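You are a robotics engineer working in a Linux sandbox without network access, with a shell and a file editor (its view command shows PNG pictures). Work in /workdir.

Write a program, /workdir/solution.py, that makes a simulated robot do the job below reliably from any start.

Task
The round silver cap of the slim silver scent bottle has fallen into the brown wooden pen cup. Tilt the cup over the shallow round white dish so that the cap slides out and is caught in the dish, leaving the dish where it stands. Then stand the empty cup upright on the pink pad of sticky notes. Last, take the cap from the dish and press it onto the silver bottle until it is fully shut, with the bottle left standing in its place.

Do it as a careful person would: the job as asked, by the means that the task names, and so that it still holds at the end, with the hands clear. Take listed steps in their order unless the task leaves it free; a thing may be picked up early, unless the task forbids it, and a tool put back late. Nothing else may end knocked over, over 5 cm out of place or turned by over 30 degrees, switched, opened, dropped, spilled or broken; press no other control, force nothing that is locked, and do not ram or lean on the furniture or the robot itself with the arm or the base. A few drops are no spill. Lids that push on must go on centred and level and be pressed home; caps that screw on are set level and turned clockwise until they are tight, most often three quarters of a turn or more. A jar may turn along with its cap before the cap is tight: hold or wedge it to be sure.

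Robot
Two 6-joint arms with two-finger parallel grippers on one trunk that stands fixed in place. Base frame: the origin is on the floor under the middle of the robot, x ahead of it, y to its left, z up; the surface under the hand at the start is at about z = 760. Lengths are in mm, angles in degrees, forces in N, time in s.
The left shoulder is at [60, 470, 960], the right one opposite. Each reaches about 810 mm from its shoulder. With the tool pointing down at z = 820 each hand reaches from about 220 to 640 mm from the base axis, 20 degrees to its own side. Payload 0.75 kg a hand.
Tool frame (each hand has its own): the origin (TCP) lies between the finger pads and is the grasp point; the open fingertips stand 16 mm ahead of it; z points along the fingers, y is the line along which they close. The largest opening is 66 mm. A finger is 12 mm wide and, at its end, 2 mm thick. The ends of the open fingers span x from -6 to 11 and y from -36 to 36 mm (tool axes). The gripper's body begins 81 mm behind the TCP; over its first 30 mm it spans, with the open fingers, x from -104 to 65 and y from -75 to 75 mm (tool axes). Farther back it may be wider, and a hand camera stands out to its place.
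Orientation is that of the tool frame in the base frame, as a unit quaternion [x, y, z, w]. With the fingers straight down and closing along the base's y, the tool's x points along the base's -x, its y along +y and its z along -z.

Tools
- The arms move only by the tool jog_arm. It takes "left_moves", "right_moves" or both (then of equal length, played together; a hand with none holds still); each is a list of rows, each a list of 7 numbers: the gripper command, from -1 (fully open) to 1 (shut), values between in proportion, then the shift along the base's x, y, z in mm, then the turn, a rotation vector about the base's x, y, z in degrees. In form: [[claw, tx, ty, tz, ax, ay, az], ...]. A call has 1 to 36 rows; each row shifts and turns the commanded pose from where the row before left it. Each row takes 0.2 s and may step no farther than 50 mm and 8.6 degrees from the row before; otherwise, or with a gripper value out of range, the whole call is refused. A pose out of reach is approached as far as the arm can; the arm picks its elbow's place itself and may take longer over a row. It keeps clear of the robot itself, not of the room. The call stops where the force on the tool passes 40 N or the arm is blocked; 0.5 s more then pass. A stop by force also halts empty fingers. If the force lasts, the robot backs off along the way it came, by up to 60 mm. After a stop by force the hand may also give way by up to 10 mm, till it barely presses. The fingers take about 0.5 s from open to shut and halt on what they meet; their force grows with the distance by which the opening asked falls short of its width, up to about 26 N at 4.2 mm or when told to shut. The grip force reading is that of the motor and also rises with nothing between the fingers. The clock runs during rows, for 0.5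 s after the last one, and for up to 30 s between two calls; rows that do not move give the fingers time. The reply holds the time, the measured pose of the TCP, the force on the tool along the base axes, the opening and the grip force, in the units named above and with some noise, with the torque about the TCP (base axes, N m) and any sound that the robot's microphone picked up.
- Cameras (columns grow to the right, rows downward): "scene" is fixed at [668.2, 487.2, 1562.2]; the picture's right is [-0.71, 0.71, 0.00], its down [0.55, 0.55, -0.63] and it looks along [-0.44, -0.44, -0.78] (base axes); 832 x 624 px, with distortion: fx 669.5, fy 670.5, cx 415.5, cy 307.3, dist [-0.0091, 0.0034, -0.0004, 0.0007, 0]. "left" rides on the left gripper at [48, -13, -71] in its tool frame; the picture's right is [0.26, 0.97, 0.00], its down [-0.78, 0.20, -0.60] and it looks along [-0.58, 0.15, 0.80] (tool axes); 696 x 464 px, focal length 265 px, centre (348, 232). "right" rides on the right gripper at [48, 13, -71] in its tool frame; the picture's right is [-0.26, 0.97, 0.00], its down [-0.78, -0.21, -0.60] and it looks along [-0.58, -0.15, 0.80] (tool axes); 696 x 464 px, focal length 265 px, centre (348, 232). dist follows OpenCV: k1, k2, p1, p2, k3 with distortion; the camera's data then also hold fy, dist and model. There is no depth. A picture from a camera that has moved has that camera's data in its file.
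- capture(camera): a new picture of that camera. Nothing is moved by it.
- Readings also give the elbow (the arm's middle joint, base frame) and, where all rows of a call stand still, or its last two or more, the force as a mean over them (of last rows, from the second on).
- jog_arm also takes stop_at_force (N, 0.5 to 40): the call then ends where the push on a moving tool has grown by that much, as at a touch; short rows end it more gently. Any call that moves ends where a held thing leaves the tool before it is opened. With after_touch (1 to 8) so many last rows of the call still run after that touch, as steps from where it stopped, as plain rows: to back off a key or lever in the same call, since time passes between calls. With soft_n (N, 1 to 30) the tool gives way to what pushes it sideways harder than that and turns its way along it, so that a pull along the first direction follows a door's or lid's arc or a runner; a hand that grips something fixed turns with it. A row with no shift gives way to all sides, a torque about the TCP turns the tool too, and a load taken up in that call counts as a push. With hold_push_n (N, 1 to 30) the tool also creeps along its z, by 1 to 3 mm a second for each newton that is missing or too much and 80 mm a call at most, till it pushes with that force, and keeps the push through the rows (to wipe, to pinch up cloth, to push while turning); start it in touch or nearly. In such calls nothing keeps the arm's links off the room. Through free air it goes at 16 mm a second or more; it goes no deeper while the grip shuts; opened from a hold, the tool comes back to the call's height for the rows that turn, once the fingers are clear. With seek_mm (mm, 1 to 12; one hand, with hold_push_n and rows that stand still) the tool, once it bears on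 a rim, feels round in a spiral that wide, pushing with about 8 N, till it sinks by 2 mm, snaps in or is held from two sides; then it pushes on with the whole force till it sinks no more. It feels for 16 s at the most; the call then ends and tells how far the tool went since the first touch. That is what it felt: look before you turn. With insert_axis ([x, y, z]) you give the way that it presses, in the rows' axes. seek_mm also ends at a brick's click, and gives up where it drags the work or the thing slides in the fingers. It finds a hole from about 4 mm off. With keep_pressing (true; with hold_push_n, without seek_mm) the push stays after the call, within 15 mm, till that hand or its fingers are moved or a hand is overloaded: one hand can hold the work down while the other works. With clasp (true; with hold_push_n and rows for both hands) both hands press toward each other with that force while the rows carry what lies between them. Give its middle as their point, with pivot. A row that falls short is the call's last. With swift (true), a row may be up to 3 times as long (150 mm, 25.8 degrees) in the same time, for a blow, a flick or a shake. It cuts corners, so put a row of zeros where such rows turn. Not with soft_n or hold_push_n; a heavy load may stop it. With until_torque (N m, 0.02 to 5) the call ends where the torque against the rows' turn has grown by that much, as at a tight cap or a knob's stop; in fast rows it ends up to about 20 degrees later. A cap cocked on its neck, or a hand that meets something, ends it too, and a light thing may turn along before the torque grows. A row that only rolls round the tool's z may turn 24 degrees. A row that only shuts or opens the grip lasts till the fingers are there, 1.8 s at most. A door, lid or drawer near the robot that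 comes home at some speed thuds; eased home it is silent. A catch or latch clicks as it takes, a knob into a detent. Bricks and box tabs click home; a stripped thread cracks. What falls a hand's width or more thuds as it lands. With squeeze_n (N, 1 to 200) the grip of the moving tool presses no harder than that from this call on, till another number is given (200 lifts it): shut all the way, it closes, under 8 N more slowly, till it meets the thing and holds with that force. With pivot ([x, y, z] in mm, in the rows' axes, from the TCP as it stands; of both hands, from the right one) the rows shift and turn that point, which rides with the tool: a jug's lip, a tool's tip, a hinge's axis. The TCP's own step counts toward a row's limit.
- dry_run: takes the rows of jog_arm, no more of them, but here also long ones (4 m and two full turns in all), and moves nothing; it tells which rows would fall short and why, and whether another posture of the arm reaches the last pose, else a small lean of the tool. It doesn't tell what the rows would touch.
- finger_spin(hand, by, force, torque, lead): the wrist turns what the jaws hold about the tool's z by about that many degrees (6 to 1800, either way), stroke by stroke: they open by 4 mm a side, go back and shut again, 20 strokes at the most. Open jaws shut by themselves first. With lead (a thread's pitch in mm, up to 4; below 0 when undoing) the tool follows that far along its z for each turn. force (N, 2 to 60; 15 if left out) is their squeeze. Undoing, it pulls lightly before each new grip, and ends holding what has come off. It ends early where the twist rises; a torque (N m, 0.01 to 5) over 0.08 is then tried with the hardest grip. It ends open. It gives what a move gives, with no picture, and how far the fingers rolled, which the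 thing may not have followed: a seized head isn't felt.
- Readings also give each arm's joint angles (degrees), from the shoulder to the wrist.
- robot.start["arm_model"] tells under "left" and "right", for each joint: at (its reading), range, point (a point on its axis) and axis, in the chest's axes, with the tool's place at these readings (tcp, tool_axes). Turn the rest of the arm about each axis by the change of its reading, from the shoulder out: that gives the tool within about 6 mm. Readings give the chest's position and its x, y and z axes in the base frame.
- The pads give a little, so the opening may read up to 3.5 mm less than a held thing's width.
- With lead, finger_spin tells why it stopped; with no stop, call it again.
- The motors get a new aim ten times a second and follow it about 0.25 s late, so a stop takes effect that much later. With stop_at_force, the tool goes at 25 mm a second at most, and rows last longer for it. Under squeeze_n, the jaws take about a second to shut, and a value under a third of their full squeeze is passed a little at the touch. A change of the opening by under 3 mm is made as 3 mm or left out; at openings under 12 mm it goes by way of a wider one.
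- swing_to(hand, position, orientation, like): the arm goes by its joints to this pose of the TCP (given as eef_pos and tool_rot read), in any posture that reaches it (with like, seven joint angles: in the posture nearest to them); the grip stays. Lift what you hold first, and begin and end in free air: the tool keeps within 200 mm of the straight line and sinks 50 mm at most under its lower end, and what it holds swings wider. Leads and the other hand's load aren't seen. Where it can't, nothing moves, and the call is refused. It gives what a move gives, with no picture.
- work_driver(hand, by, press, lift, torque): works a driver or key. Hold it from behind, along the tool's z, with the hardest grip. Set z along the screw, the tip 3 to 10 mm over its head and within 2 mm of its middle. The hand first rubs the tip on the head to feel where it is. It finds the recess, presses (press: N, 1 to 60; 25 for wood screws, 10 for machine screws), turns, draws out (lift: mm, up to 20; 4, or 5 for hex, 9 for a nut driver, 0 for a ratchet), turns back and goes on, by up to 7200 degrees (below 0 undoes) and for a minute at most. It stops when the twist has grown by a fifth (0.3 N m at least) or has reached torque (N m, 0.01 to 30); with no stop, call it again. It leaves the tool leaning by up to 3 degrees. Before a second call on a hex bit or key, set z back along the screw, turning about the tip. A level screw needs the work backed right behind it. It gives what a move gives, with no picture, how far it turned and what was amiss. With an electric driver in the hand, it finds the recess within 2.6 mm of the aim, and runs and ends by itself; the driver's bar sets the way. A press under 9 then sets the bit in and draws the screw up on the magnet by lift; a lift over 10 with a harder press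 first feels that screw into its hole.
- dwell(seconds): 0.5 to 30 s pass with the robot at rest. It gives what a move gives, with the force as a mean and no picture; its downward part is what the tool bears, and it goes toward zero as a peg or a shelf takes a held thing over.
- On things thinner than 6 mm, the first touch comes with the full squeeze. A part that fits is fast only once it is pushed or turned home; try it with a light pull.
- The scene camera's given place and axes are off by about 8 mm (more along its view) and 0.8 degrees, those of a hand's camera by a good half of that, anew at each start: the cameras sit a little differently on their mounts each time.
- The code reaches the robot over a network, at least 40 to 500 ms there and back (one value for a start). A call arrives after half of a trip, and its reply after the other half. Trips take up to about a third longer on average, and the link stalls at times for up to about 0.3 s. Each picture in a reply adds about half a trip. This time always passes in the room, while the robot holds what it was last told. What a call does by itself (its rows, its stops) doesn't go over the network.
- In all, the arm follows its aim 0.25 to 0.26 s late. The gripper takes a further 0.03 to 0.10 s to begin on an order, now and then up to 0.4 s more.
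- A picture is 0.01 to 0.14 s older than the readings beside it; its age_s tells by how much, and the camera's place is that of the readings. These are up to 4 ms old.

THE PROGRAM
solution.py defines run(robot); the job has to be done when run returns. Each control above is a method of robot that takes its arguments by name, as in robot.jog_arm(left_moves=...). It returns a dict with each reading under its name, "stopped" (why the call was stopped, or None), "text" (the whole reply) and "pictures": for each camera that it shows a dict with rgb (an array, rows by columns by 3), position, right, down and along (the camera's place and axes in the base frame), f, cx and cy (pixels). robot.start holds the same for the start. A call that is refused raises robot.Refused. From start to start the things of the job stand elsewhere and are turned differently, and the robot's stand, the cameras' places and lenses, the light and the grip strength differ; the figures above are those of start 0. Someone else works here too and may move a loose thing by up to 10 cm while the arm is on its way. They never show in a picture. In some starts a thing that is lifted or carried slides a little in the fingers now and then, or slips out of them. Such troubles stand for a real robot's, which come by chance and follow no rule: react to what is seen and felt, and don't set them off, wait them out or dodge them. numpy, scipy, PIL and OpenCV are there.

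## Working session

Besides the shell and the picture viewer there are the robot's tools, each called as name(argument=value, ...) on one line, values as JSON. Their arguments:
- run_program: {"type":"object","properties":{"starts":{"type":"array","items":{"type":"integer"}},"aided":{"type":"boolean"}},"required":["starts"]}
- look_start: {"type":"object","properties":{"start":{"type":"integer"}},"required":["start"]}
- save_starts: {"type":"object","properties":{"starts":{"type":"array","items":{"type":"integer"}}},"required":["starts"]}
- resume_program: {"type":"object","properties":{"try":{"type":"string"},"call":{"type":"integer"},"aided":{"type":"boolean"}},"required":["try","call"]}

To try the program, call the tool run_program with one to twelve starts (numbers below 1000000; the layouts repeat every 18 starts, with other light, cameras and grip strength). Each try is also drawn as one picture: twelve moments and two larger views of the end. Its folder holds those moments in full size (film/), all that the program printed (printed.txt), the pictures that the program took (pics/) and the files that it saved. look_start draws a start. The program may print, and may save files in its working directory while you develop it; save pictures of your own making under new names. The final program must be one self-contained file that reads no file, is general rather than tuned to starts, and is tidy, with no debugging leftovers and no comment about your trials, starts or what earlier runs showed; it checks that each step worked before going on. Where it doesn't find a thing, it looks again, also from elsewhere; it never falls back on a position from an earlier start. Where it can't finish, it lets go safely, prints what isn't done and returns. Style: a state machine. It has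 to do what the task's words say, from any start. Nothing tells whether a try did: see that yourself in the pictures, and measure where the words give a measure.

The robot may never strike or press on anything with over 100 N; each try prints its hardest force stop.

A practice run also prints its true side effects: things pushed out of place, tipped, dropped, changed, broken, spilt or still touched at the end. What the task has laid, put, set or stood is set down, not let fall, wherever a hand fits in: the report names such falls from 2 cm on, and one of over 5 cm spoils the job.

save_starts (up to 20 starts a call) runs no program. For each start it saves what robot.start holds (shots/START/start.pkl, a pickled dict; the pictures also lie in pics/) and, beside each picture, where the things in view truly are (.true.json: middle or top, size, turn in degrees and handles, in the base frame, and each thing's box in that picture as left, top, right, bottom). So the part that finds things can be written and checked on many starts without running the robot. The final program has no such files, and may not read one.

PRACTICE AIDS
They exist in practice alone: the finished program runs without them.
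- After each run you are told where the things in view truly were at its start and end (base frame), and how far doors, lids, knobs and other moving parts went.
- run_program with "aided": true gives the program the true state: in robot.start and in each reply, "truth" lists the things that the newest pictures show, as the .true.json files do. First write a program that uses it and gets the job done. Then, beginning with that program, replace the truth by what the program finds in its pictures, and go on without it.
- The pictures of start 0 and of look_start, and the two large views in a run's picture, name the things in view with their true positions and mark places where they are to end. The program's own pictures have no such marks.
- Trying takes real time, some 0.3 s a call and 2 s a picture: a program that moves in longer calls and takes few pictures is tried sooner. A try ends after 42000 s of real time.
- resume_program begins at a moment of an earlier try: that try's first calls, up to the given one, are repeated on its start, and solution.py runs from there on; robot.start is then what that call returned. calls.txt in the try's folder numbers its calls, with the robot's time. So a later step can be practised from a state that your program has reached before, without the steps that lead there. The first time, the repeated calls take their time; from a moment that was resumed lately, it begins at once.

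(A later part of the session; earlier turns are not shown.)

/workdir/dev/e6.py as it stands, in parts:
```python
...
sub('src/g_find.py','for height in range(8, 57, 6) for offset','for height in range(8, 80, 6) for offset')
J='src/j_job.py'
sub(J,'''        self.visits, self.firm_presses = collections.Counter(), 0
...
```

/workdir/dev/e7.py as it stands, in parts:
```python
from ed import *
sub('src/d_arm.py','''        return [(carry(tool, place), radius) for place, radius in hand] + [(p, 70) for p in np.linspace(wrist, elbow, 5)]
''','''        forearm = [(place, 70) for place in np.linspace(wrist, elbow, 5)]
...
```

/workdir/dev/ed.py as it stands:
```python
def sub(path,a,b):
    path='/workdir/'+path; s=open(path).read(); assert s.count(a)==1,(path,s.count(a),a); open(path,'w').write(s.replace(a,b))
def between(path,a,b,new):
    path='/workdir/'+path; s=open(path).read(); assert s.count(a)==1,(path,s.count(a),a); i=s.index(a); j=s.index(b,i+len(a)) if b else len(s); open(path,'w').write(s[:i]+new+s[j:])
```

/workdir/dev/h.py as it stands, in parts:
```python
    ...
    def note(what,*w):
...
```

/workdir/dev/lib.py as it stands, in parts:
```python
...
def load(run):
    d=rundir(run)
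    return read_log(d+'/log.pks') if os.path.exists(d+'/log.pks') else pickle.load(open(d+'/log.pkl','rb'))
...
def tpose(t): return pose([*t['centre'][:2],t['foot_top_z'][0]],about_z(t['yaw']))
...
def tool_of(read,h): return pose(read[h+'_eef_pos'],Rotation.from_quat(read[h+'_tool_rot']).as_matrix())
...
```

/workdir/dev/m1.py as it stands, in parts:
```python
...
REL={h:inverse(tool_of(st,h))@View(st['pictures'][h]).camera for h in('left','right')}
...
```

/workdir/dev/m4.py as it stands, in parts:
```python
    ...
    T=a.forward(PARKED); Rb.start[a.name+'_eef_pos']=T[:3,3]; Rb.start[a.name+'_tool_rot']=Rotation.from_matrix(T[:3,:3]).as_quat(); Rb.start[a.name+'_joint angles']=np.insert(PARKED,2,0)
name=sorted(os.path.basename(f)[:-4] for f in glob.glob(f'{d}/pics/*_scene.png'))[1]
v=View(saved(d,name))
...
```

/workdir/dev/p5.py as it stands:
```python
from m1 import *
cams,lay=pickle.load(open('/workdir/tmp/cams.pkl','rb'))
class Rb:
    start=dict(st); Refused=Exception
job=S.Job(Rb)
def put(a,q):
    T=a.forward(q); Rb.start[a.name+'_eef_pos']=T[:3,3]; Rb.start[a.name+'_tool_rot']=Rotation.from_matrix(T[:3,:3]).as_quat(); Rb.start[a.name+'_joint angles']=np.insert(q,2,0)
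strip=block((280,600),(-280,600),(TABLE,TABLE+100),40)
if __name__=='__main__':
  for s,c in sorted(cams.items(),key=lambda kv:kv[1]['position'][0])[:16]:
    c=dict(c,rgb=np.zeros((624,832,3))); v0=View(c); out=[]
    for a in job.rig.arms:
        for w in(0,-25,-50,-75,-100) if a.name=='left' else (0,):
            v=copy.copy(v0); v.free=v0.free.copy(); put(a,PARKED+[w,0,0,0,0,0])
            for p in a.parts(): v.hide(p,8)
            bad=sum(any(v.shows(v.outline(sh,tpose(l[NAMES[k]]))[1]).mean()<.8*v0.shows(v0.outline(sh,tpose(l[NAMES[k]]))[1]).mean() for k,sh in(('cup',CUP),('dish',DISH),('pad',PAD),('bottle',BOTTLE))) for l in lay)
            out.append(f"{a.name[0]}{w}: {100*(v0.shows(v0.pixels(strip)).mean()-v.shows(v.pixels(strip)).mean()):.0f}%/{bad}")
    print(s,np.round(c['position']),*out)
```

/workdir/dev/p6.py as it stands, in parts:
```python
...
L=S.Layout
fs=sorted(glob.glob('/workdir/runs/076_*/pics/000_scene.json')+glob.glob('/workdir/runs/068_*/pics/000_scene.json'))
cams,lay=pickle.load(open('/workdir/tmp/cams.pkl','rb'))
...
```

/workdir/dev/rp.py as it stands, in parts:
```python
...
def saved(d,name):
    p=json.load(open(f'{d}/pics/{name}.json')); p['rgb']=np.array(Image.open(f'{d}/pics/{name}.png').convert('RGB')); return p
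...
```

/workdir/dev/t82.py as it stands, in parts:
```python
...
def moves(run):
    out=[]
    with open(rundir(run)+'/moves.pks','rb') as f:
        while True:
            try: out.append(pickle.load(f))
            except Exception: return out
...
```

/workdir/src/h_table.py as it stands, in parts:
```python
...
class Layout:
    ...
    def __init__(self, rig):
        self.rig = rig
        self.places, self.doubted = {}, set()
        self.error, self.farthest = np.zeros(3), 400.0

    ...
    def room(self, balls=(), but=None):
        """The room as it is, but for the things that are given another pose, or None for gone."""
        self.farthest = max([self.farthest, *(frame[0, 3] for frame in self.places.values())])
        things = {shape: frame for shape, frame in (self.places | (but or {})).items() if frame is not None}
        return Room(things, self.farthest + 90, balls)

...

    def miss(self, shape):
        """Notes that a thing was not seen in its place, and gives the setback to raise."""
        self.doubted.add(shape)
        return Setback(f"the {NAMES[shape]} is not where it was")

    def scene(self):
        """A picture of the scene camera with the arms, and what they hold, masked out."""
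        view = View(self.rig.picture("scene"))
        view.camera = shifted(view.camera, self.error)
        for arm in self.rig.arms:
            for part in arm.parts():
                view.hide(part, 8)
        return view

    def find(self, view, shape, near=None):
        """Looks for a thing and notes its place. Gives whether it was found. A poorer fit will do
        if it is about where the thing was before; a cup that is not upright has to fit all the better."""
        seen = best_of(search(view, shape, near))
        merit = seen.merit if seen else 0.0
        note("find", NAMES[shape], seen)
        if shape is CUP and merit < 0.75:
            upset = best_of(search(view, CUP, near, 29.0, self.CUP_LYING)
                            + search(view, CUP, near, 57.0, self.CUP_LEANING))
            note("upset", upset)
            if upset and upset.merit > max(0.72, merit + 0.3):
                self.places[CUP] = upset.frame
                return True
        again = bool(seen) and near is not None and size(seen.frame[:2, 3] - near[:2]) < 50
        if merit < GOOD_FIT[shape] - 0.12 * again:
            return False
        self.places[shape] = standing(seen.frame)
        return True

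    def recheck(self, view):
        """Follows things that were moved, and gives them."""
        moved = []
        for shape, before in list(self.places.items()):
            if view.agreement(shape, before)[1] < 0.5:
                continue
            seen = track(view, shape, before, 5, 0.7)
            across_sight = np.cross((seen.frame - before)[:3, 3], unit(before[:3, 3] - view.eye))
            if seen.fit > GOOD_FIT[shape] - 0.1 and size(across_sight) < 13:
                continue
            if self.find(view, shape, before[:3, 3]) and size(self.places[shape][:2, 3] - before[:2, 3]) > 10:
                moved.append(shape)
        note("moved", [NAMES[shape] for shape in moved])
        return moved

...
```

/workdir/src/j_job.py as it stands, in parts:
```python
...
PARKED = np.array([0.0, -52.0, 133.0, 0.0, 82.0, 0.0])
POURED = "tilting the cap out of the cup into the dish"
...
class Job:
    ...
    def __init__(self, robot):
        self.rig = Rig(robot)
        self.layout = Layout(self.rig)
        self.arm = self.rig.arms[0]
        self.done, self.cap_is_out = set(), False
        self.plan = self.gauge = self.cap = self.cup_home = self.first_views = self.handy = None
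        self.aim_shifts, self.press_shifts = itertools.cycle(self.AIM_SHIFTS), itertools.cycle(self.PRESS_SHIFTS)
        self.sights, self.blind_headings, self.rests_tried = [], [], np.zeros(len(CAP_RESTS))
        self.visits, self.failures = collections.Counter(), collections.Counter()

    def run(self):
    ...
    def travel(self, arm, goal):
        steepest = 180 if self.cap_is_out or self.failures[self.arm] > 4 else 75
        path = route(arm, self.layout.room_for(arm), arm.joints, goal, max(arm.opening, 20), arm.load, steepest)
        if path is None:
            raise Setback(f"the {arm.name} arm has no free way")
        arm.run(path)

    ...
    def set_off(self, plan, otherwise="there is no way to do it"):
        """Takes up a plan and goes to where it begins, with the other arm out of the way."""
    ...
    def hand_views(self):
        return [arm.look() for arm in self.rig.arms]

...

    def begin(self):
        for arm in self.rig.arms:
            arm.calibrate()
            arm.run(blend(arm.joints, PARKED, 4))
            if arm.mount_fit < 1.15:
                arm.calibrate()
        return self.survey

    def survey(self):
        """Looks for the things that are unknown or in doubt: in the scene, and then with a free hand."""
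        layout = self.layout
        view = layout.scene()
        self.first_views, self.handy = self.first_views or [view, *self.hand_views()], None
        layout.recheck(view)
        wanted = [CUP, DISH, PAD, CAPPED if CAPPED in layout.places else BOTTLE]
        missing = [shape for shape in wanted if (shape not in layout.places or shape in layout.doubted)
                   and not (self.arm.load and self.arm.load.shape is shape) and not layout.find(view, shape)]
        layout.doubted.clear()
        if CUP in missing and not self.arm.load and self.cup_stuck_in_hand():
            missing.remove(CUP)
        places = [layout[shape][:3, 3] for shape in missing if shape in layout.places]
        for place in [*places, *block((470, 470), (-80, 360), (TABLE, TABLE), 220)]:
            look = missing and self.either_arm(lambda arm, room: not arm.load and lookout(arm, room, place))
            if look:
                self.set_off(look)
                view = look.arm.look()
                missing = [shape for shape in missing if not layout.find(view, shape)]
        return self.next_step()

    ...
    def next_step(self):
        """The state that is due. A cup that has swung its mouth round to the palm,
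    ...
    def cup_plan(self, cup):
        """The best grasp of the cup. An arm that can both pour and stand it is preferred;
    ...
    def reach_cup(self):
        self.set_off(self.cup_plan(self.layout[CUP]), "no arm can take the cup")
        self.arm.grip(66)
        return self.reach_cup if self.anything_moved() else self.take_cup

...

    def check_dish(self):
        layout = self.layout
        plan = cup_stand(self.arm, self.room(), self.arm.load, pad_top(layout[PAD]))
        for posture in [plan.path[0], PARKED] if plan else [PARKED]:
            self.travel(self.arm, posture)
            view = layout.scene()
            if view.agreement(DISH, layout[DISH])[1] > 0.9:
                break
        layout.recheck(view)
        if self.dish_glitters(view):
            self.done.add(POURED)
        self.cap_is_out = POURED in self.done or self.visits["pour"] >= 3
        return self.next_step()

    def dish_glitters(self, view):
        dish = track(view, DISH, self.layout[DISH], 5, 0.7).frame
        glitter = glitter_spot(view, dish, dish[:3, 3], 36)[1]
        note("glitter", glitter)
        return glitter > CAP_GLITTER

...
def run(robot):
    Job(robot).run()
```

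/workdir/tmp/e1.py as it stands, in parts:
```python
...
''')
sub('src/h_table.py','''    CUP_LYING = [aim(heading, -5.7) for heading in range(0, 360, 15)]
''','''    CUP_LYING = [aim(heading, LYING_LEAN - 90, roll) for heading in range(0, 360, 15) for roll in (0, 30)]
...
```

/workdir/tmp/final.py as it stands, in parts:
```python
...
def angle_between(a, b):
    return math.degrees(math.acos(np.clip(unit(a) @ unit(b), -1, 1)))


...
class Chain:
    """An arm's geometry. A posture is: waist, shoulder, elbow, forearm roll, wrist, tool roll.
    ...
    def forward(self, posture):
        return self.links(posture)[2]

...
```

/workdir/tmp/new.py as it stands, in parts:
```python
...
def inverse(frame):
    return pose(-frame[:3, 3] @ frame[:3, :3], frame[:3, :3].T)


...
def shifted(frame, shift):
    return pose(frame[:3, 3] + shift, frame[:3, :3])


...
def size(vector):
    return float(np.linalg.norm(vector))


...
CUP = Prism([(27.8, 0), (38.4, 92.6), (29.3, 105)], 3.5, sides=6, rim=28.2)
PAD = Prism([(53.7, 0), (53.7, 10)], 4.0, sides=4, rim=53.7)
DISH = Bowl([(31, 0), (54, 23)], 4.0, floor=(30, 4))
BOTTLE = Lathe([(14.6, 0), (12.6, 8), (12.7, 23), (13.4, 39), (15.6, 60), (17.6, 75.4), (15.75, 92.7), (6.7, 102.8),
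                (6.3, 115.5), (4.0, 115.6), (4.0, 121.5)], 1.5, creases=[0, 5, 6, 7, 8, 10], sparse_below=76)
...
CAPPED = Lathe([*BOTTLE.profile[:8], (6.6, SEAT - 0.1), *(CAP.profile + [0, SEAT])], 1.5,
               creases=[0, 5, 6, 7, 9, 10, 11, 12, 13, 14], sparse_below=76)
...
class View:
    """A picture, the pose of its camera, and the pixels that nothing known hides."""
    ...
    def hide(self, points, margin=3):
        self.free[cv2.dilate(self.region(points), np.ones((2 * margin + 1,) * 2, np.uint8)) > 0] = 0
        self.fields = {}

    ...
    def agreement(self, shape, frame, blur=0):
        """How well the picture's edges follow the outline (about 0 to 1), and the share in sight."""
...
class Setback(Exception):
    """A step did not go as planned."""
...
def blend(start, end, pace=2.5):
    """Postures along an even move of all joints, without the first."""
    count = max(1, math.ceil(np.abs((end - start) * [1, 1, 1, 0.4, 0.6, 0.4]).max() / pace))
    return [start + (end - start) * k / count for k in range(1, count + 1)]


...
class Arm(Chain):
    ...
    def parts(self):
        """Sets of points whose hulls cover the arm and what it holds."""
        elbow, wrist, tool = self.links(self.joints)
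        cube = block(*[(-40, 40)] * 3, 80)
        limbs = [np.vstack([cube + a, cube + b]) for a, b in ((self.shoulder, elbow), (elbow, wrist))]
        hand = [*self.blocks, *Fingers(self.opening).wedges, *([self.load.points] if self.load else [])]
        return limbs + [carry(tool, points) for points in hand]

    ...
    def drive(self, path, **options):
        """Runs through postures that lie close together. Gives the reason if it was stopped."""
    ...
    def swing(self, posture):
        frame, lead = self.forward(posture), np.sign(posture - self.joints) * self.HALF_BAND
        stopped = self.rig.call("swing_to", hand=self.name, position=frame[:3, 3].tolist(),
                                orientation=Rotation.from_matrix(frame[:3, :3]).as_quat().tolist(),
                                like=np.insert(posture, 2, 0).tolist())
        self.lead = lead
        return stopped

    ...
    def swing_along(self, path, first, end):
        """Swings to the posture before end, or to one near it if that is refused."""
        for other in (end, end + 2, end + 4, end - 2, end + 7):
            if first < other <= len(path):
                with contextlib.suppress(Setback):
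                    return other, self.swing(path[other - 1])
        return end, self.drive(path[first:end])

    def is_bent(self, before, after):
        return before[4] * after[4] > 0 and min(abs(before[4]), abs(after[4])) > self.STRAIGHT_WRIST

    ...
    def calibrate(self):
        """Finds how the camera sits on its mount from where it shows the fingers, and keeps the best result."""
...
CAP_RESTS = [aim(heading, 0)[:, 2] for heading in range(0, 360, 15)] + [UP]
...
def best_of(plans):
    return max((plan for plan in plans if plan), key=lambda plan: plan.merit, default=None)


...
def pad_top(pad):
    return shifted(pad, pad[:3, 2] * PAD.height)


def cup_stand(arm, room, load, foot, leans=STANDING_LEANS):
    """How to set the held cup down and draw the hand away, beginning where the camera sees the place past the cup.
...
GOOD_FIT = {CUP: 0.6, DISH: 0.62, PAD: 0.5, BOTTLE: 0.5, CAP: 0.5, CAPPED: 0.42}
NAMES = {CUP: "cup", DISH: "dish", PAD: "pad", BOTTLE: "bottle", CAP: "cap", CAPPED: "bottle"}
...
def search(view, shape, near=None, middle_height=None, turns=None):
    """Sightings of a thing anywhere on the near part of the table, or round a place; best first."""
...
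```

```bash
cd /workdir/dev; cat > p8.py <<'EOF'
from lib import *
for d in sorted(glob.glob('/workdir/runs/067_*')):
    M=[]
    with open(d+'/moves.pks','rb') as f:
        while True:
            try: M.append(pickle.load(f))
            except Exception: break
    st=None
    for ln in open(d+'/dbg.txt'):
        if ln.startswith('--'): st=ln.split()[1:3]
        if 'REFUSED' in ln: print(d[-3:],'   REF',st,ln.split('moved')[1].strip())
    for a,b in zip(M,M[1:]):
        if b['name']=='swing_to':
            h=b['kw']['hand']; r=a['read']
            if r[h+'_gripper_width']<60 and r[h+'_grip_force']>5: print(d[-3:],b['call'],b['tag'],h,r[h+'_gripper_width'],np.round(r[h+'_joint angles']),np.round(b['kw']['like']),np.round(r[h+'_eef_pos']),np.round(b['kw']['position']),round(b['read']['time']-r['time'],1))
EOF
python3 p8.py | sed 's/\. / /g;s/  */ /g' | cut -c1-190
```

```text
412 REF ['lay_cap', '79'] [ 51.5 27.9 0 107.1 91.3 8.5 8.2] ]
412 REF ['lay_cap', '79'] [ 50.1 28.3 0 107.1 88.4 13 20.6] ]
412 REF ['lay_cap', '79'] [ 48.7 28.8 0 107.1 85.5 17.6 33.1] ]
412 REF ['reach_bottle', '125'] [ 30.3 9.9 0 100.7 -73.6 -9.7 104 ] ]
412 REF ['reach_bottle', '125'] [ 27.3 6.8 0 104.9 -83.1 -17.7 99.3] ]
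412 REF ['reach_bottle', '125'] [ 24.4 3.7 0 109 -92.6 -25.7 94.6] ]
412 27 reach_dish left 56.3 [ 36 14 0 126 -111 -10 74.] [ 44 18 0 123 -120 11 83.] [396 182 850.] [424 163 852.] 1.4
412 43 check_dish left 56.3 [ 40 6 0 104 -81 9 30.] [ 28 6 0 107 -91 -11 33.] [ 502 133 1074.] [ 525 178 1052.] 1.3
412 81 lay_cap left 23.0 [ 58 27 0 106 104 -11 -42.] [ 53 28 0 107 94 4 -4.] [381 30 855.] [380 24 848.] 2.2
412 82 lay_cap left 23.0 [ 53 28 0 107 99 4 -9.] [ 51 28 0 107 91 8 8.] [379 24 846.] [377 24 845.] 1.1
412 127 reach_bottle right 23.7 [ 37 19 0 87 -25 12 90.] [ 33 13 0 97 -64 -2 109.] [ 568 -112 1055.] [ 557 -139 1074.] 2.5
412 128 reach_bottle right 23.7 [ 34 16 0 97 -49 -1 94.] [ 30 10 0 101 -74 -10 104.] [ 560 -136 1047.] [ 544 -150 1079.] 1.1
413 REF ['reach_dish', '24'] [ 33.3 29 0 73.3 -68.7 -8.2 16.2] ]
413 REF ['reach_dish', '24'] [ 33.9 30.9 0 70 -81 -13.2 26.1] ]
413 REF ['reach_dish', '24'] [ 34.5 32.9 0 66.7 -93.3 -18.3 36.1] ]
413 REF ['reach_bottle', '142'] [ 63.5 30.5 0 82.6 83.9 -12 -89.8] ]
413 REF ['reach_bottle', '142'] [ 64.9 28.8 0 86.4 92.6 -20 -88.3] ]
413 REF ['reach_bottle', '142'] [ 66.3 27.1 0 90.2 101.2 -28.1 -86.8] ]
413 26 reach_dish left 56.5 [ 31 24 0 84 -25 10 -21.] [ 33 27 0 77 -56 -3 6.] [ 614 151 1027.] [ 625 97 1088.] 3.3
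413 27 reach_dish left 56.5 [ 33 28 0 78 -44 -3 -6.] [ 33 29 0 73 -69 -8 16.] [ 624 101 1072.] [ 619 71 1097.] 1.5
413 144 reach_bottle left 23.6 [ 61 36 0 70 29 8 -60.] [ 62 32 0 79 75 -4 -91.] [ 387 -146 1007.] [ 389 -123 1006.] 3.7
413 145 reach_bottle left 23.2 [ 62 35 0 79 70 -4 -87.] [ 63 30 0 83 84 -12 -90.] [ 390 -124 971.] [ 392 -104 998.] 1.3
414 27 reach_dish left 56.8 [ 41 19 0 94 -73 9 57.] [ 37 19 0 92 -91 -11 53.] [ 536 91 1023.] [ 530 68 1042.] 1.3
414 110 reach_bottle left 23.4 [ 49 24 0 102 -8 12 -1.] [ 50 18 0 115 -11 -9 4.] [424 54 888.] [397 53 912.] 1.4
415 REF ['reach_bottle', '92'] [ 43.7 18.2 0 85.2 -88.9 -9.4 102.5] ]
415 REF ['reach_bottle', '92'] [ 43.8 18.7 0 85 -98.2 -17.5 103.9] ]
415 REF ['reach_bottle', '92'] [ 43.9 19.2 0 84.8 -107.5 -25.6 105.4] ]
415 30 reach_dish left 56.0 [ 22 -4 0 145 -85 -9 58.] [ 34 -1 0 143 -92 12 68.] [374 307 878.] [383 303 870.] 1.1
415 46 check_dish left 56.0 [ 24 -2 0 123 -96 11 61.] [ 7 -1 0 120 -104 -10 63.] [ 508 309 1008.] [ 538 381 1014.] 1.2
415 94 reach_bottle left 23.0 [ 43 19 0 84 -55 11 88.] [ 44 18 0 85 -80 -1 101.] [ 543 59 1096.] [ 517 28 1116.] 1.5
415 95 reach_bottle left 23.0 [ 44 19 0 85 -69 -1 91.] [ 44 18 0 85 -89 -9 103.] [ 521 28 1100.] [ 496 8 1112.] 1.0
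416 REF ['lay_cap', '93'] [ 56.8 35 0 74.1 59.7 10 -101.3] ]
416 REF ['lay_cap', '93'] [ 55.1 36 0 72.6 47.6 17.7 -100.4] ]
416 REF ['lay_cap', '93'] [ 53.3 36.9 0 71.2 35.5 25.3 -99.5] ]
416 42 check_dish left 56.4 [ 41 24 0 102 -33 10 18.] [ 36 21 0 112 20 -9 -18.] [496 115 894.] [511 156 905.] 2.3
416 91 reach_bottle left 23.5 [ 56 39 0 69 68 13 -25.] [ 61 36 0 78 91 -8 -61.] [ 416 -133 986.] [ 411 -112 970.] 1.6
416 95 lay_cap left 23.5 [ 61 33 0 77 95 -9 -108.] [ 59 34 0 76 72 2 -102.] [ 415 -111 1005.] [ 413 -121 1006.] 2.9
416 96 lay_cap left 23.5 [ 59 34 0 76 80 2 -110.] [ 57 35 0 74 60 10 -101.] [ 410 -119 995.] [ 410 -120 993.] 1.4
417 REF ['reach_bottle', '77'] [ 27.4 15.9 0 88.4 -81 -8.8 128.9] ]
417 REF ['reach_bottle', '77'] [ 24.8 12.9 0 91.8 -93 -16.9 125.2] ]
417 REF ['reach_bottle', '77'] [ 22.2 9.9 0 95.3 -104.9 -25.1 121.5] ]
417 38 check_dish left 56.3 [ 50 28 0 102 86 11 -49.] [ 51 20 0 116 82 -9 -47.] [402 7 883.] [403 97 865.] 1.4
417 79 reach_bottle right 23.5 [ 33 25 0 76 -32 13 118.] [ 30 19 0 85 -69 -1 133.] [ 626 -129 1072.] [ 613 -149 1105.] 2.4
417 80 reach_bottle right 23.5 [ 30 22 0 85 -58 -0 122.] [ 27 16 0 88 -81 -9 129.] [ 618 -146 1075.] [ 600 -157 1114.] 1.3
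418 27 put_cup_down left 58.7 [ 47 29 0 105 32 -10 -28.] [ 41 29 0 98 29 10 -36.] [466 65 866.] [486 82 873.] 1.3
418 77 check_dish left 55.4 [ 48 29 0 97 -80 11 44.] [ 34 20 0 115 -84 -10 49.] [487 55 893.] [468 156 876.] 1.2
418 119 reach_bottle right 23.6 [ 32 9 0 112 -6 9 13.] [ 28 4 0 122 -16 -8 17.] [ 503 -202 968.] [ 497 -232 986.] 1.2
419 30 reach_dish right 56.9 [ 52 32 0 94 128 -9 -89.] [ 49 25 0 108 126 9 -89.] [446 -12 872.] [410 -32 884.] 1.2
419 48 put_cup_down right 56.9 [ 34 6 0 113 49 11 -34.] [ 44 19 0 108 64 -9 -45.] [ 470 -161 992.] [ 484 -105 935.] 1.3
419 119 reach_bottle right 23.4 [ 30 6 0 112 -26 12 11.] [ 25 -1 0 126 -20 -10 13.] [ 511 -229 992.] [ 490 -252 1001.] 1.3
420 74 check_dish left 53.6 [ 45 22 0 107 78 12 -37.] [ 39 19 0 122 76 -10 -39.] [421 57 894.] [450 201 843.] 1.4
420 162 reach_bottle left 23.6 [ 63 36 0 77 23 10 -43.] [ 66 33 0 87 51 -10 -55.] [ 351 -133 947.] [ 357 -117 957.] 1.6
421 32 reach_dish left 56.5 [ 16 6 0 140 -14 -11 -10.] [ 23 4 0 136 22 9 -29.] [443 350 866.] [406 311 857.] 1.6
421 49 check_dish left 56.5 [ 34 11 0 125 101 9 -61.] [ 34 12 0 124 109 -12 -59.] [427 182 888.] [461 247 873.] 1.2
421 92 reach_bottle left 23.8 [ 42 30 0 83 -66 10 25.] [ 39 29 0 86 -83 -12 51.] [565 55 986.] [538 27 996.] 1.3
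422 40 check_dish left 55.8 [ 28 21 0 109 -85 10 49.] [ 13 18 0 118 -79 -9 45.] [555 250 899.] [540 331 868.] 1.3
422 107 reach_bottle left 23.2 [ 54 29 0 80 47 13 -14.] [ 59 23 0 93 59 -9 -34.] [ 417 -79 1000.] [ 406 -55 1015.] 1.6
423 40 check_dish left 56.7 [ 58 20 0 108 -44 10 31.] [ 56 18 0 115 2 -9 3.] [366 31 894.] [362 28 911.] 1.7
423 83 reach_bottle right 23.2 [ 37 9 0 109 -7 12 18.] [ 32 0 0 125 -19 -10 20.] [ 482 -160 976.] [ 465 -204 995.] 1.3
```

```bash
cd /workdir/dev; cat > p9.py <<'EOF'
from lib import *
ok=[];ref=[]
for d in sorted(glob.glob('/workdir/runs/067_*')):
    M=[]
    with open(d+'/moves.pks','rb') as f:
        while True:
            try: M.append(pickle.load(f))
            except Exception: break
    R=[]
    for ln in open(d+'/dbg.txt'):
        if ln.startswith('--'): st=int(ln.split()[2])
        if 'REFUSED' in ln: R.append((st,np.array(ln.split('[')[2].split(']')[0].split(),float)))
    for a,b in zip(M,M[1:]):
        if b['name']=='swing_to':
            h=b['kw']['hand']; r=a['read']; c=Chain(h); up=tool_of(r,h)[2,:3]
            tilt=lambda like:round(angle_between(up,c.forward(np.delete(like,2))[2,:3]),1)
            if r[h+'_gripper_width']<60 and r[h+'_grip_force']>5:
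                ok.append((tilt(b['kw']['like']),round(b['read']['time']-r['time'],1)))
                while R and R[0][0]<b['call']: ref.append(tilt(R.pop(0)[1]))
print(sorted(ok)); print(sorted(ref))
EOF
python3 p9.py
```

```text
[(2.2, 1.3), (4.6, 1.5), (5.6, 1.2), (6.1, 1.0), (6.2, 1.3), (7.2, 1.3), (8.5, 1.4), (8.9, 1.2), (9.2, 1.2), (9.5, 1.3), (10.0, 1.5), (10.2, 1.1), (11.5, 3.7), (11.7, 1.1), (11.9, 1.2), (12.3, 2.9), (12.5, 1.6), (13.7, 1.4), (14.0, 1.3), (14.2, 1.1), (14.2, 1.3), (14.5, 1.3), (14.5, 1.3), (15.2, 3.3), (15.6, 1.2), (15.8, 1.4), (15.9, 1.4), (16.0, 1.6), (16.7, 1.3), (17.7, 1.3), (17.7, 1.6), (18.2, 1.4), (18.3, 2.5), (19.0, 2.3), (20.0, 1.6), (21.7, 2.4), (21.9, 1.7), (29.9, 2.2)]
[15.0, 17.3, 18.1, 18.2, 19.2, 19.4, 20.4, 22.3, 23.3, 26.1, 28.7, 28.7, 34.3, 37.6, 38.1, 39.4, 45.9, 46.2, 48.6, 55.9, 57.4]
```

```bash
cd /workdir/dev; python3 - <<'EOF'
from ed import *
between('src/d_arm.py','''        """Swings to the posture before end''','''    def is_bent''','''        """Swings to the posture before end, or to an earlier one if that is refused."""
        for other in range(end, first, -1):
            with contextlib.suppress(Setback):
                return other, self.swing(path[other - 1])
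        return end, self.drive(path[first:end])

''')
between('src/h_table.py','''    def find(self, view, shape, near=None):
''','''            note("upset"''','''    def find(self, views, shape, near=None):
        """Looks for a thing and notes its place. Gives whether it was found. A poorer fit will do
        if it is about where the thing was before; a cup that is not upright has to fit all the better."""
        def best(*how):
            return best_of(sighting for view in views for sighting in search(view, shape, near, *how))

        seen = best()
        merit = seen.merit if seen else 0.0
        note("find", NAMES[shape], seen)
        if shape is CUP and merit < 0.75:
            upset = best_of([best(29.0, self.CUP_LYING), best(57.0, self.CUP_LEANING)])
''')
sub('src/h_table.py','self.find(view, shape, before[:3, 3])','self.find([view], shape, before[:3, 3])')
sub('src/h_table.py','self.places, self.doubted = {}, set()','self.places, self.doubted, self.misses = {}, set(), collections.Counter()')
between('src/h_table.py','''    def miss(self, shape):''','''    def scene(self):''','''    def miss(self, shape, trouble="is not where it was"):
        """Notes that a thing's place is in doubt, and gives the setback to raise."""
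        self.doubted.add(shape)
        self.misses[shape] += 1
        return Setback(f"the {NAMES[shape]} {trouble}")

''')
between('src/j_job.py','''    def begin(self):
''','''        layout.doubted.clear()
''','''    def begin(self):
        self.unparked_views = [self.layout.scene()]
        for arm in self.rig.arms:
            arm.calibrate()
            arm.run(blend(arm.joints, PARKED, 4))
            if arm.mount_fit < 1.15:
                arm.calibrate()
        return self.survey

    def survey(self):
        """Looks for the things that are unknown or in doubt: in the scene, and then with a free hand.
        A parked arm may hide a thing, so the scene from before the arms were parked counts the first time too.
        A thing that keeps being missed where the scene shows it is left to the hand now and then."""
        layout = self.layout
        view = layout.scene()
        views, self.unparked_views = [view, *self.unparked_views], []
        self.first_views, self.handy = self.first_views or [view, *self.hand_views()], None
        layout.recheck(view)
        wanted = [CUP, DISH, PAD, CAPPED if CAPPED in layout.places else BOTTLE]
        missing = [shape for shape in wanted if (shape not in layout.places or shape in layout.doubted)
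                   and not (self.arm.load and self.arm.load.shape is shape)
                   and (shape in layout.doubted and layout.misses[shape] % 3 == 0 or not layout.find(views, shape))]
''')
sub('src/j_job.py','if not layout.find(view, shape)]','if not layout.find([view], shape)]')
sub('src/j_job.py','''        self.sights, self.blind_headings, self.rests_tried = [], [], np.zeros(len(CAP_RESTS))
''','''        self.unparked_views, self.sights, self.blind_headings, self.rests_tried = [], [], [], np.zeros(len(CAP_RESTS))
''')
sub('src/j_job.py','''        self.set_off(self.cup_plan(self.layout[CUP]), "no arm can take the cup")
''','''        plan = self.cup_plan(self.layout[CUP])
        if not plan:
            raise self.layout.miss(CUP, "cannot be taken where it is seen")
        self.set_off(plan)
''')
between('src/j_job.py','''    def check_dish(self):
''','''    def dish_glitters''','''    def check_dish(self):
        """Looks for the cap in the dish. If the dish stays hidden, that is left to the closer look later on."""
        layout = self.layout
        plan = cup_stand(self.arm, self.room(), self.arm.load, pad_top(layout[PAD]))
        for posture in [plan.path[0], PARKED] if plan else [PARKED]:
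            self.travel(self.arm, posture)
            view = layout.scene()
            in_sight = view.agreement(DISH, layout[DISH])[1]
            if in_sight > 0.9:
                break
        layout.recheck(view)
        if self.dish_glitters(view):
            self.done.add(POURED)
        self.cap_is_out = POURED in self.done or in_sight < 0.75 or self.visits["pour"] >= 3
        return self.next_step()

''')
EOF
python3 build.py /workdir/tmp/new.py; grep -n "\.find(" ../src/*.py
cat > p10.py <<'EOF'
from p5 import *
import h as H
ds=sorted(glob.glob('/workdir/runs/076_*')+glob.glob('/workdir/runs/068_*')+glob.glob('/workdir/runs/055_*')+glob.glob('/workdir/runs/067_*'))
for d in ds[int(sys.argv[1])::2]:
    s=int(d.split('start')[-1]); names=sorted(os.path.basename(f)[:-4] for f in glob.glob(f'{d}/pics/*_scene.png'))[:2]
    if len(names)<2: continue
    V=[]
    for n in names:
        v=View(saved(d,n))
        for a in job.rig.arms:
            q=PARKED if n!='000_scene' else a.posture(View(saved(d,'000_'+a.name)).camera@inverse(REL[a.name]),np.array([40,10,80,0,100,40]),-60)
            if q is None: q=np.array([56.8,45.6,25.1,0,110,56.6])
            put(a,q)
            for p in a.parts(): v.hide(p,8)
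        V.append(v)
    out=[]
    for k,sh in(('cup',CUP),('dish',DISH),('pad',PAD),('bottle',BOTTLE)):
        B=[best_of(search(v,sh)) for v in V]; t=tpose(lay[s%18][NAMES[k]])
        out.append(k+' '+'/'.join(f'{b.merit:.2f}:{size((b.frame-t)[:2,3]):.0f}' if b else '-' for b in B)+(' !!' if size((best_of(B).frame-t)[:2,3])>32 else ''))
    print(s,*out,flush=True)
EOF
python3 p10.py 0 > ../tmp/a.txt & python3 p10.py 1; wait; cat ../tmp/a.txt
```

```text
2381 lines
../src/h_table.py:83:            if self.find([view], shape, before[:3, 3]) and size(self.places[shape][:2, 3] - before[:2, 3]) > 10:
../src/j_job.py:150:                   and (shape in layout.doubted and layout.misses[shape] % 3 == 0 or not layout.find(views, shape))]
../src/j_job.py:160:                missing = [shape for shape in missing if not layout.find([view], shape)]
401 cup 1.16:4/1.16:4 dish 0.82:6/0.93:6 pad 1.11:4/0.97:5 bottle 0.44:7/0.70:7
403 cup 1.17:15/1.17:15 dish 0.87:14/0.87:14 pad 1.04:15/1.06:13 bottle 0.60:16/0.65:16
405 cup 1.23:6/1.23:7 dish 0.93:8/0.94:8 pad 1.11:1/1.10:2 bottle 0.83:11/0.90:11
407 cup 1.21:7/1.22:7 dish 1.03:11/1.02:11 pad 0.93:7/0.96:7 bottle 0.75:14/0.73:13
409 cup 1.25:10/1.25:10 dish 0.94:12/0.95:11 pad 1.05:15/1.08:15 bottle 0.85:12/0.79:11
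411 cup 1.12:7/1.10:8 dish 1.01:9/1.03:8 pad 1.11:8/0.96:4 bottle 0.73:8/0.69:8
413 cup 1.20:20/1.20:20 dish 1.04:20/1.04:20 pad 0.98:21/1.01:19 bottle 0.77:19/0.76:19
415 cup 1.17:5/1.17:5 dish 0.88:3/0.90:3 pad 0.91:7/0.91:7 bottle 0.71:1/0.71:2
417 cup 1.18:12/1.17:12 dish 0.94:11/0.94:11 pad 0.93:12/0.91:12 bottle 0.77:10/0.78:10
419 cup 1.15:11/1.14:11 dish 0.82:12/0.82:12 pad 0.99:10/1.01:10 bottle 0.56:12/0.76:12
421 cup 1.21:7/1.22:7 dish 0.92:6/0.90:6 pad 0.96:10/0.91:12 bottle 0.71:3/0.69:3
423 cup 1.12:10/1.12:10 dish 0.91:11/0.91:12 pad 1.01:12/1.04:12 bottle 0.76:11/0.71:10
501 cup 1.18:21/1.18:21 dish 0.79:22/0.79:21 pad 1.01:23/1.00:24 bottle 0.74:20/0.80:20
503 cup 1.28:12/1.28:12 dish 0.96:13/0.97:13 pad 1.02:13/1.02:13 bottle 0.90:14/0.86:14
505 cup 1.15:6/1.15:6 dish 0.97:8/0.97:8 pad 1.01:11/0.99:10 bottle 0.72:11/0.79:11
507 cup 1.17:10/1.16:10 dish 1.06:11/1.06:12 pad 0.87:16/0.97:12 bottle 0.81:9/0.83:9
509 cup 1.09:12/1.10:12 dish 0.98:9/0.99:9 pad 0.90:4/0.90:3 bottle 0.70:10/0.78:10
511 cup 1.21:20/1.20:20 dish 0.95:22/0.95:22 pad 0.98:19/1.02:19 bottle 0.57:23/0.78:24
513 cup 1.21:8/1.21:8 dish 0.83:15/0.88:14 pad 1.00:14/0.75:12 bottle 0.66:21/0.78:20
515 cup 1.27:9/1.26:9 dish 1.02:3/1.01:3 pad 0.62:4/1.04:6 bottle 0.75:8/0.76:7
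517 cup 1.20:7/1.20:7 dish 0.90:8/0.88:8 pad 0.67:11/0.60:12 bottle 0.74:6/0.73:6
519 cup 1.16:9/1.10:9 dish 1.03:12/1.07:12 pad 0.78:7/0.81:7 bottle 0.71:18/0.72:18
521 cup 1.26:10/1.26:10 dish 0.95:10/0.95:10 pad 0.99:9/0.99:10 bottle 0.83:13/0.78:12
523 cup 0.38:463/0.33:455 !! dish 0.46:455/0.81:17 pad 1.05:13/1.03:13 bottle 0.68:18/0.68:18
400 cup 1.19:16/1.19:16 dish 0.87:16/0.93:17 pad 0.95:15/0.96:15 bottle 0.50:15/0.75:18
402 cup 1.10:14/1.10:14 dish 0.89:10/0.89:10 pad 1.00:8/0.91:9 bottle 0.69:10/0.69:13
404 cup 1.20:8/1.18:8 dish 0.96:10/0.92:11 pad 0.98:8/0.99:8 bottle 0.74:14/0.74:13
406 cup 1.11:16/1.17:16 dish 0.75:18/1.15:17 pad 1.10:15/1.01:15 bottle 0.51:23/0.66:23
408 cup 1.15:6/1.14:6 dish 0.89:4/0.89:4 pad 0.65:8/0.63:8 bottle 0.74:1/0.78:1
410 cup 1.13:12/1.17:12 dish 0.88:14/0.96:14 pad 1.10:12/1.10:12 bottle 0.70:15/0.75:15
412 cup 1.20:2/1.20:2 dish 0.98:1/0.98:1 pad 1.11:5/1.08:5 bottle 0.78:4/0.72:4
414 cup 1.13:21/1.14:21 dish 0.93:22/0.92:23 pad 0.97:23/0.94:23 bottle 0.70:27/0.81:27
416 cup 1.14:12/1.14:12 dish 1.02:12/1.00:12 pad 0.92:11/0.91:10 bottle 0.75:13/0.79:13
418 cup 1.13:9/1.19:9 dish 0.94:11/1.00:11 pad 0.96:9/0.92:9 bottle 0.59:13/0.77:13
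420 cup 1.21:13/1.20:13 dish 0.91:16/0.93:16 pad 0.97:11/1.01:11 bottle 0.69:21/0.71:21
422 cup 1.18:23/1.17:23 dish 0.97:24/0.95:24 pad 0.93:21/0.92:20 bottle 0.68:25/0.68:25
500 cup 1.13:17/1.18:16 dish 0.91:18/0.98:17 pad 0.95:18/1.03:18 bottle 0.65:24/0.69:23
502 cup 1.20:10/1.20:10 dish 1.01:7/0.98:7 pad 1.06:10/1.06:10 bottle 0.79:7/0.72:7
504 cup 1.23:11/1.23:11 dish 0.90:15/0.94:12 pad 1.07:11/1.02:10 bottle 0.84:16/0.85:16
506 cup 1.22:20/1.22:20 dish 0.88:21/0.93:21 pad 1.05:19/1.00:19 bottle 0.77:23/0.75:23
508 cup 1.19:31/1.21:30 dish 0.94:31/1.00:31 pad 0.93:29/0.94:29 bottle 0.44:30/0.70:31
510 cup 1.18:6/1.15:6 dish 0.62:11/0.60:10 pad 1.00:4/1.01:3 bottle 0.73:15/0.72:15
512 cup 1.21:18/1.20:18 dish 0.86:21/0.86:21 pad 0.88:19/0.90:20 bottle 0.79:24/0.75:25
514 cup 1.17:8/1.16:8 dish 0.99:7/1.00:7 pad 0.74:10/0.78:8 bottle 0.71:7/0.75:6
516 cup 1.21:6/1.22:6 dish 0.98:7/1.01:7 pad 0.59:6/0.74:4 bottle 0.64:9/0.71:8
518 cup 1.22:12/1.26:12 dish 1.12:12/1.14:12 pad 0.95:8/0.99:8 bottle 0.76:17/0.76:17
520 cup 1.24:8/1.24:8 dish 0.93:6/0.91:6 pad 1.00:9/0.99:9 bottle 0.85:6/0.80:6
522 cup 1.10:11/1.10:11 dish 1.05:12/1.04:11 pad 0.93:11/0.98:11 bottle 0.75:13/0.75:12
```

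```bash
cd /workdir/dev; python3 - <<'EOF'
from ed import *
sub('src/h_table.py','''    def recheck(self, view):
''','''    def find_by_hand(self, view, shape):
        """Like find, but the place is reckoned from a known thing in the same view, so that it has the common error."""
        if not self.find([view], shape):
            return False
        found = self.places[shape]
        for other, place in sorted(self.places.items(), key=lambda item: size((item[1] - found)[:3, 3]))[1:]:
            seen = best_of(search(view, other, place[:3, 3]))
            note("anchor", NAMES[other], seen, place[:3, 3])
            if seen and seen.merit > GOOD_FIT[other] and size((place - seen.frame)[:2, 3]) < 55:
                self.places[shape] = shifted(found, (place - seen.frame)[:3, 3] * [1, 1, 0])
                break
        return True

    def recheck(self, view):
''')
sub('src/j_job.py','if not layout.find([view], shape)]','if not layout.find_by_hand(view, shape)]')
EOF
python3 build.py /workdir/tmp/new.py; cp stub.py ../solution.py; cat experiments.py | grep -n "BY_START"; cat sq.py
```

```text
2393 lines
24:BY_START={60:Lay,61:dropper('reach_dish',CUP),62:dropper('reach_bottle',CAP),63:dropper('reach_pad',CUP)}
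29:BY_START={304:LeftOnly}
30:BY_START={}
47:BY_START={301:Back,306:Beside}
48:BY_START={306:Beside,302:Beside,305:dropper('reach_bottle',CAP)}
49:BY_START={}
"""One line per try: state visits that exceed one, snap, final cap height, weakest figures."""
import re,sys,glob,collections
for d in sorted(glob.glob(f'/workdir/runs/{int(sys.argv[1]):03d}_start*')):
    t=open(d+'/dbg.txt').read(); c=collections.Counter(re.findall(r'^-- (\w+)',t,re.M))
    low=lambda k:min(map(float,re.findall(rf'^\d+ {k} <([-\d.]+)',t,re.M)),default=9)
    print(d[-3:],*[f'{k}{v}' for k,v in c.items() if v>1 or k in('lay_cap','put_cap_back','put_cup_down','search_table')],'snap' if 'snap' in t else 'NOSNAP',
      'pur',*re.findall(r'purchase (\S+)',t),'| cap',low('cap'),'bot',low('bottle'),'post',low('post'),'cpd',low('capped'),*re.findall(r"moved (\['.*?\])",t))
```

run_program(starts=[523,510,406,516], aided=true)

```text
start 523: the program ran to its end; ended at 419 s after 177 calls; force stops 0; side effects: none; picture: runs/079_start523/film.png
truly, at the start (base frame, mm): wooden pen cup middle [376.0, 305.0, 812.0], turned 68.0 degrees; trinket dish middle [344.0, 154.0, 772.0], turned 90.0 degrees; sticky notes middle [368.0, 562.0, 765.0], turned 72.0 degrees; silver scent bottle middle [363.0, -66.0, 819.0], turned -52.0 degrees; spray bottle trigger middle [664.0, -474.0, 985.0], turned to -0.0 degrees (shut 0.0, open 20.0); sponge middle [540.0, -510.0, 776.0]; lid middle [670.0, -360.0, 970.0], turned -90.0 degrees; silver bottle cap middle [376.0, 305.0, 787.0], turned 68.0 degrees; spray bottle middle [670.0, -510.0, 895.0], turned -80.0 degrees; water bottle middle [670.0, -360.0, 866.0], turned -90.0 degrees; teaspoon middle [490.0, -220.0, 767.0], turned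 -78.0 degrees; lid middle [705.0, -250.0, 913.0], turned 35.0 degrees; mobile phone middle [525.0, 575.0, 765.0], turned 76.0 degrees; mug middle [595.0, -180.0, 807.0], turned -80.0 degrees; desk fan vanes middle [825.0, -431.0, 1025.0], turned to 0.0 degrees (shut 0.0, open 180.0); coffee jar middle [705.0, -250.0, 841.0], turned 35.0 degrees
truly, at the end (base frame, mm): wooden pen cup middle [366.0, 568.0, 822.0], turned -95.0 degrees; trinket dish middle [344.0, 154.0, 772.0], turned 90.0 degrees; sticky notes middle [368.0, 562.0, 765.0], turned 72.0 degrees; silver scent bottle middle [363.0, -66.0, 819.0], turned -52.0 degrees; sponge middle [540.0, -510.0, 776.0]; mobile phone middle [525.0, 575.0, 765.0], turned 76.0 degrees
truly, parts that move: spray bottle trigger turns from 0 (shut) to 20 (open) degrees: -0 at the start, -0 to -0 on the way, -0 at the end; desk fan vanes turns from 0 (shut) to 180 (open) degrees: 0 at the start, 0 to 0 on the way, 0 at the end; dial turns from 0 (shut) to 355 (open) degrees: 0 at the start, 0 to 0 on the way, 0 at the end; iron heat dial turns from 0 (shut) to 270 (open) degrees: 0 at the start, 0 to 0 on the way, 0 at the end; kettle switch turns from 0 (shut) to 14 (open) degrees: 0 at the start, 0 to 0 on the way, 0 at the end
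+++

start 510: the program ran to its end; ended at 381 s after 192 calls; force stops 0; side effects: none; picture: runs/079_start510/film.png
truly, at the start (base frame, mm): wooden pen cup middle [398.0, 193.0, 812.0], turned -29.0 degrees; trinket dish middle [425.0, 26.0, 772.0], turned 64.0 degrees; sticky notes middle [454.0, 423.0, 765.0], turned -52.0 degrees; silver scent bottle middle [404.0, -135.0, 819.0], turned -45.0 degrees; silver bottle cap middle [398.0, 193.0, 787.0], turned -29.0 degrees
truly, at the end (base frame, mm): wooden pen cup middle [452.0, 423.0, 822.0], turned 79.0 degrees; trinket dish middle [426.0, 25.0, 772.0], turned 64.0 degrees; sticky notes middle [454.0, 423.0, 765.0], turned -52.0 degrees; silver scent bottle middle [404.0, -135.0, 819.0], turned -45.0 degrees; silver bottle cap middle [404.0, -135.0, 886.0], turned -130.0 degrees
truly, parts that move: iron heat dial turns from 0 (shut) to 270 (open) degrees: 0 at the start, 0 to 0 on the way, 0 at the end; dial turns from 0 (shut) to 355 (open) degrees: 0 at the start, 0 to 0 on the way, 0 at the end
+++

start 406: the program ran to its end; ended at 340 s after 165 calls; force stops 0; side effects: none; picture: runs/079_start406/film.png
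truly, at the start (base frame, mm): wooden pen cup middle [403.0, 294.0, 812.0], turned 67.0 degrees; trinket dish middle [530.0, 246.0, 772.0], turned 164.0 degrees; sticky notes middle [445.0, 408.0, 765.0], turned -156.0 degrees; silver scent bottle middle [510.0, 53.0, 819.0], turned 51.0 degrees; silver bottle cap middle [403.0, 294.0, 787.0], turned 67.0 degrees; sponge middle [640.0, -510.0, 776.0]; spray bottle trigger middle [764.0, -474.0, 985.0], turned to -0.0 degrees (shut 0.0, open 20.0); lid middle [770.0, -360.0, 970.0], turned -90.0 degrees; teaspoon middle [590.0, -220.0, 767.0], turned -78.0 degrees; spray bottle middle [770.0, -510.0, 895.0], turned -80.0 degrees; water bottle middle [770.0, -360.0, 866.0], turned -90.0 degrees
truly, at the end (base frame, mm): wooden pen cup middle [430.0, 412.0, 822.0], turned 137.0 degrees; trinket dish middle [530.0, 246.0, 772.0], turned 164.0 degrees; sticky notes middle [445.0, 408.0, 765.0], turned -157.0 degrees; silver scent bottle middle [509.0, 50.0, 819.0], turned 52.0 degrees
truly, parts that move: spray bottle trigger turns from 0 (shut) to 20 (open) degrees: -0 at the start, -0 to -0 on the way, -0 at the end; dial turns from 0 (shut) to 355 (open) degrees: 0 at the start, 0 to 0 on the way, 0 at the end; kitchen scale tare button slides from 0 (shut) to 2 (open) mm: -0 at the start, -0 to -0 on the way, -0 at the end; kettle switch turns from 0 (shut) to 14 (open) degrees: 0 at the start, 0 to 0 on the way, 0 at the end
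+++

start 516: the program ran to its end; ended at 334 s after 161 calls; force stops 0; side effects: none; picture: runs/079_start516/film.png
truly, at the start (base frame, mm): wooden pen cup middle [433.0, 176.0, 812.0], turned 36.0 degrees; trinket dish middle [447.0, 10.0, 772.0], turned -36.0 degrees; sticky notes middle [460.0, 312.0, 765.0], turned -97.0 degrees; silver scent bottle middle [464.0, -138.0, 819.0], turned 40.0 degrees
truly, at the end (base frame, mm): wooden pen cup middle [463.0, 306.0, 822.0], turned 84.0 degrees; trinket dish middle [447.0, 10.0, 772.0], turned -36.0 degrees; sticky notes middle [460.0, 312.0, 765.0], turned -97.0 degrees; silver scent bottle middle [464.0, -139.0, 819.0], turned 40.0 degrees; silver bottle cap middle [464.0, -139.0, 886.0], turned 97.0 degrees
truly, parts that move: dial turns from 0 (shut) to 355 (open) degrees: 0 at the start, 0 to 0 on the way, 0 at the end; kitchen scale tare button slides from 0 (shut) to 2 (open) mm: -0 at the start, -0 to -0 on the way, -0 at the end; kettle lid turns from 0 (shut) to 82 (open) degrees: -0 at the start, -0 to -0 on the way, -0 at the end; kettle switch turns from 0 (shut) to 14 (open) degrees: 0 at the start, 0 to 0 on the way, 0 at the end
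+++
```

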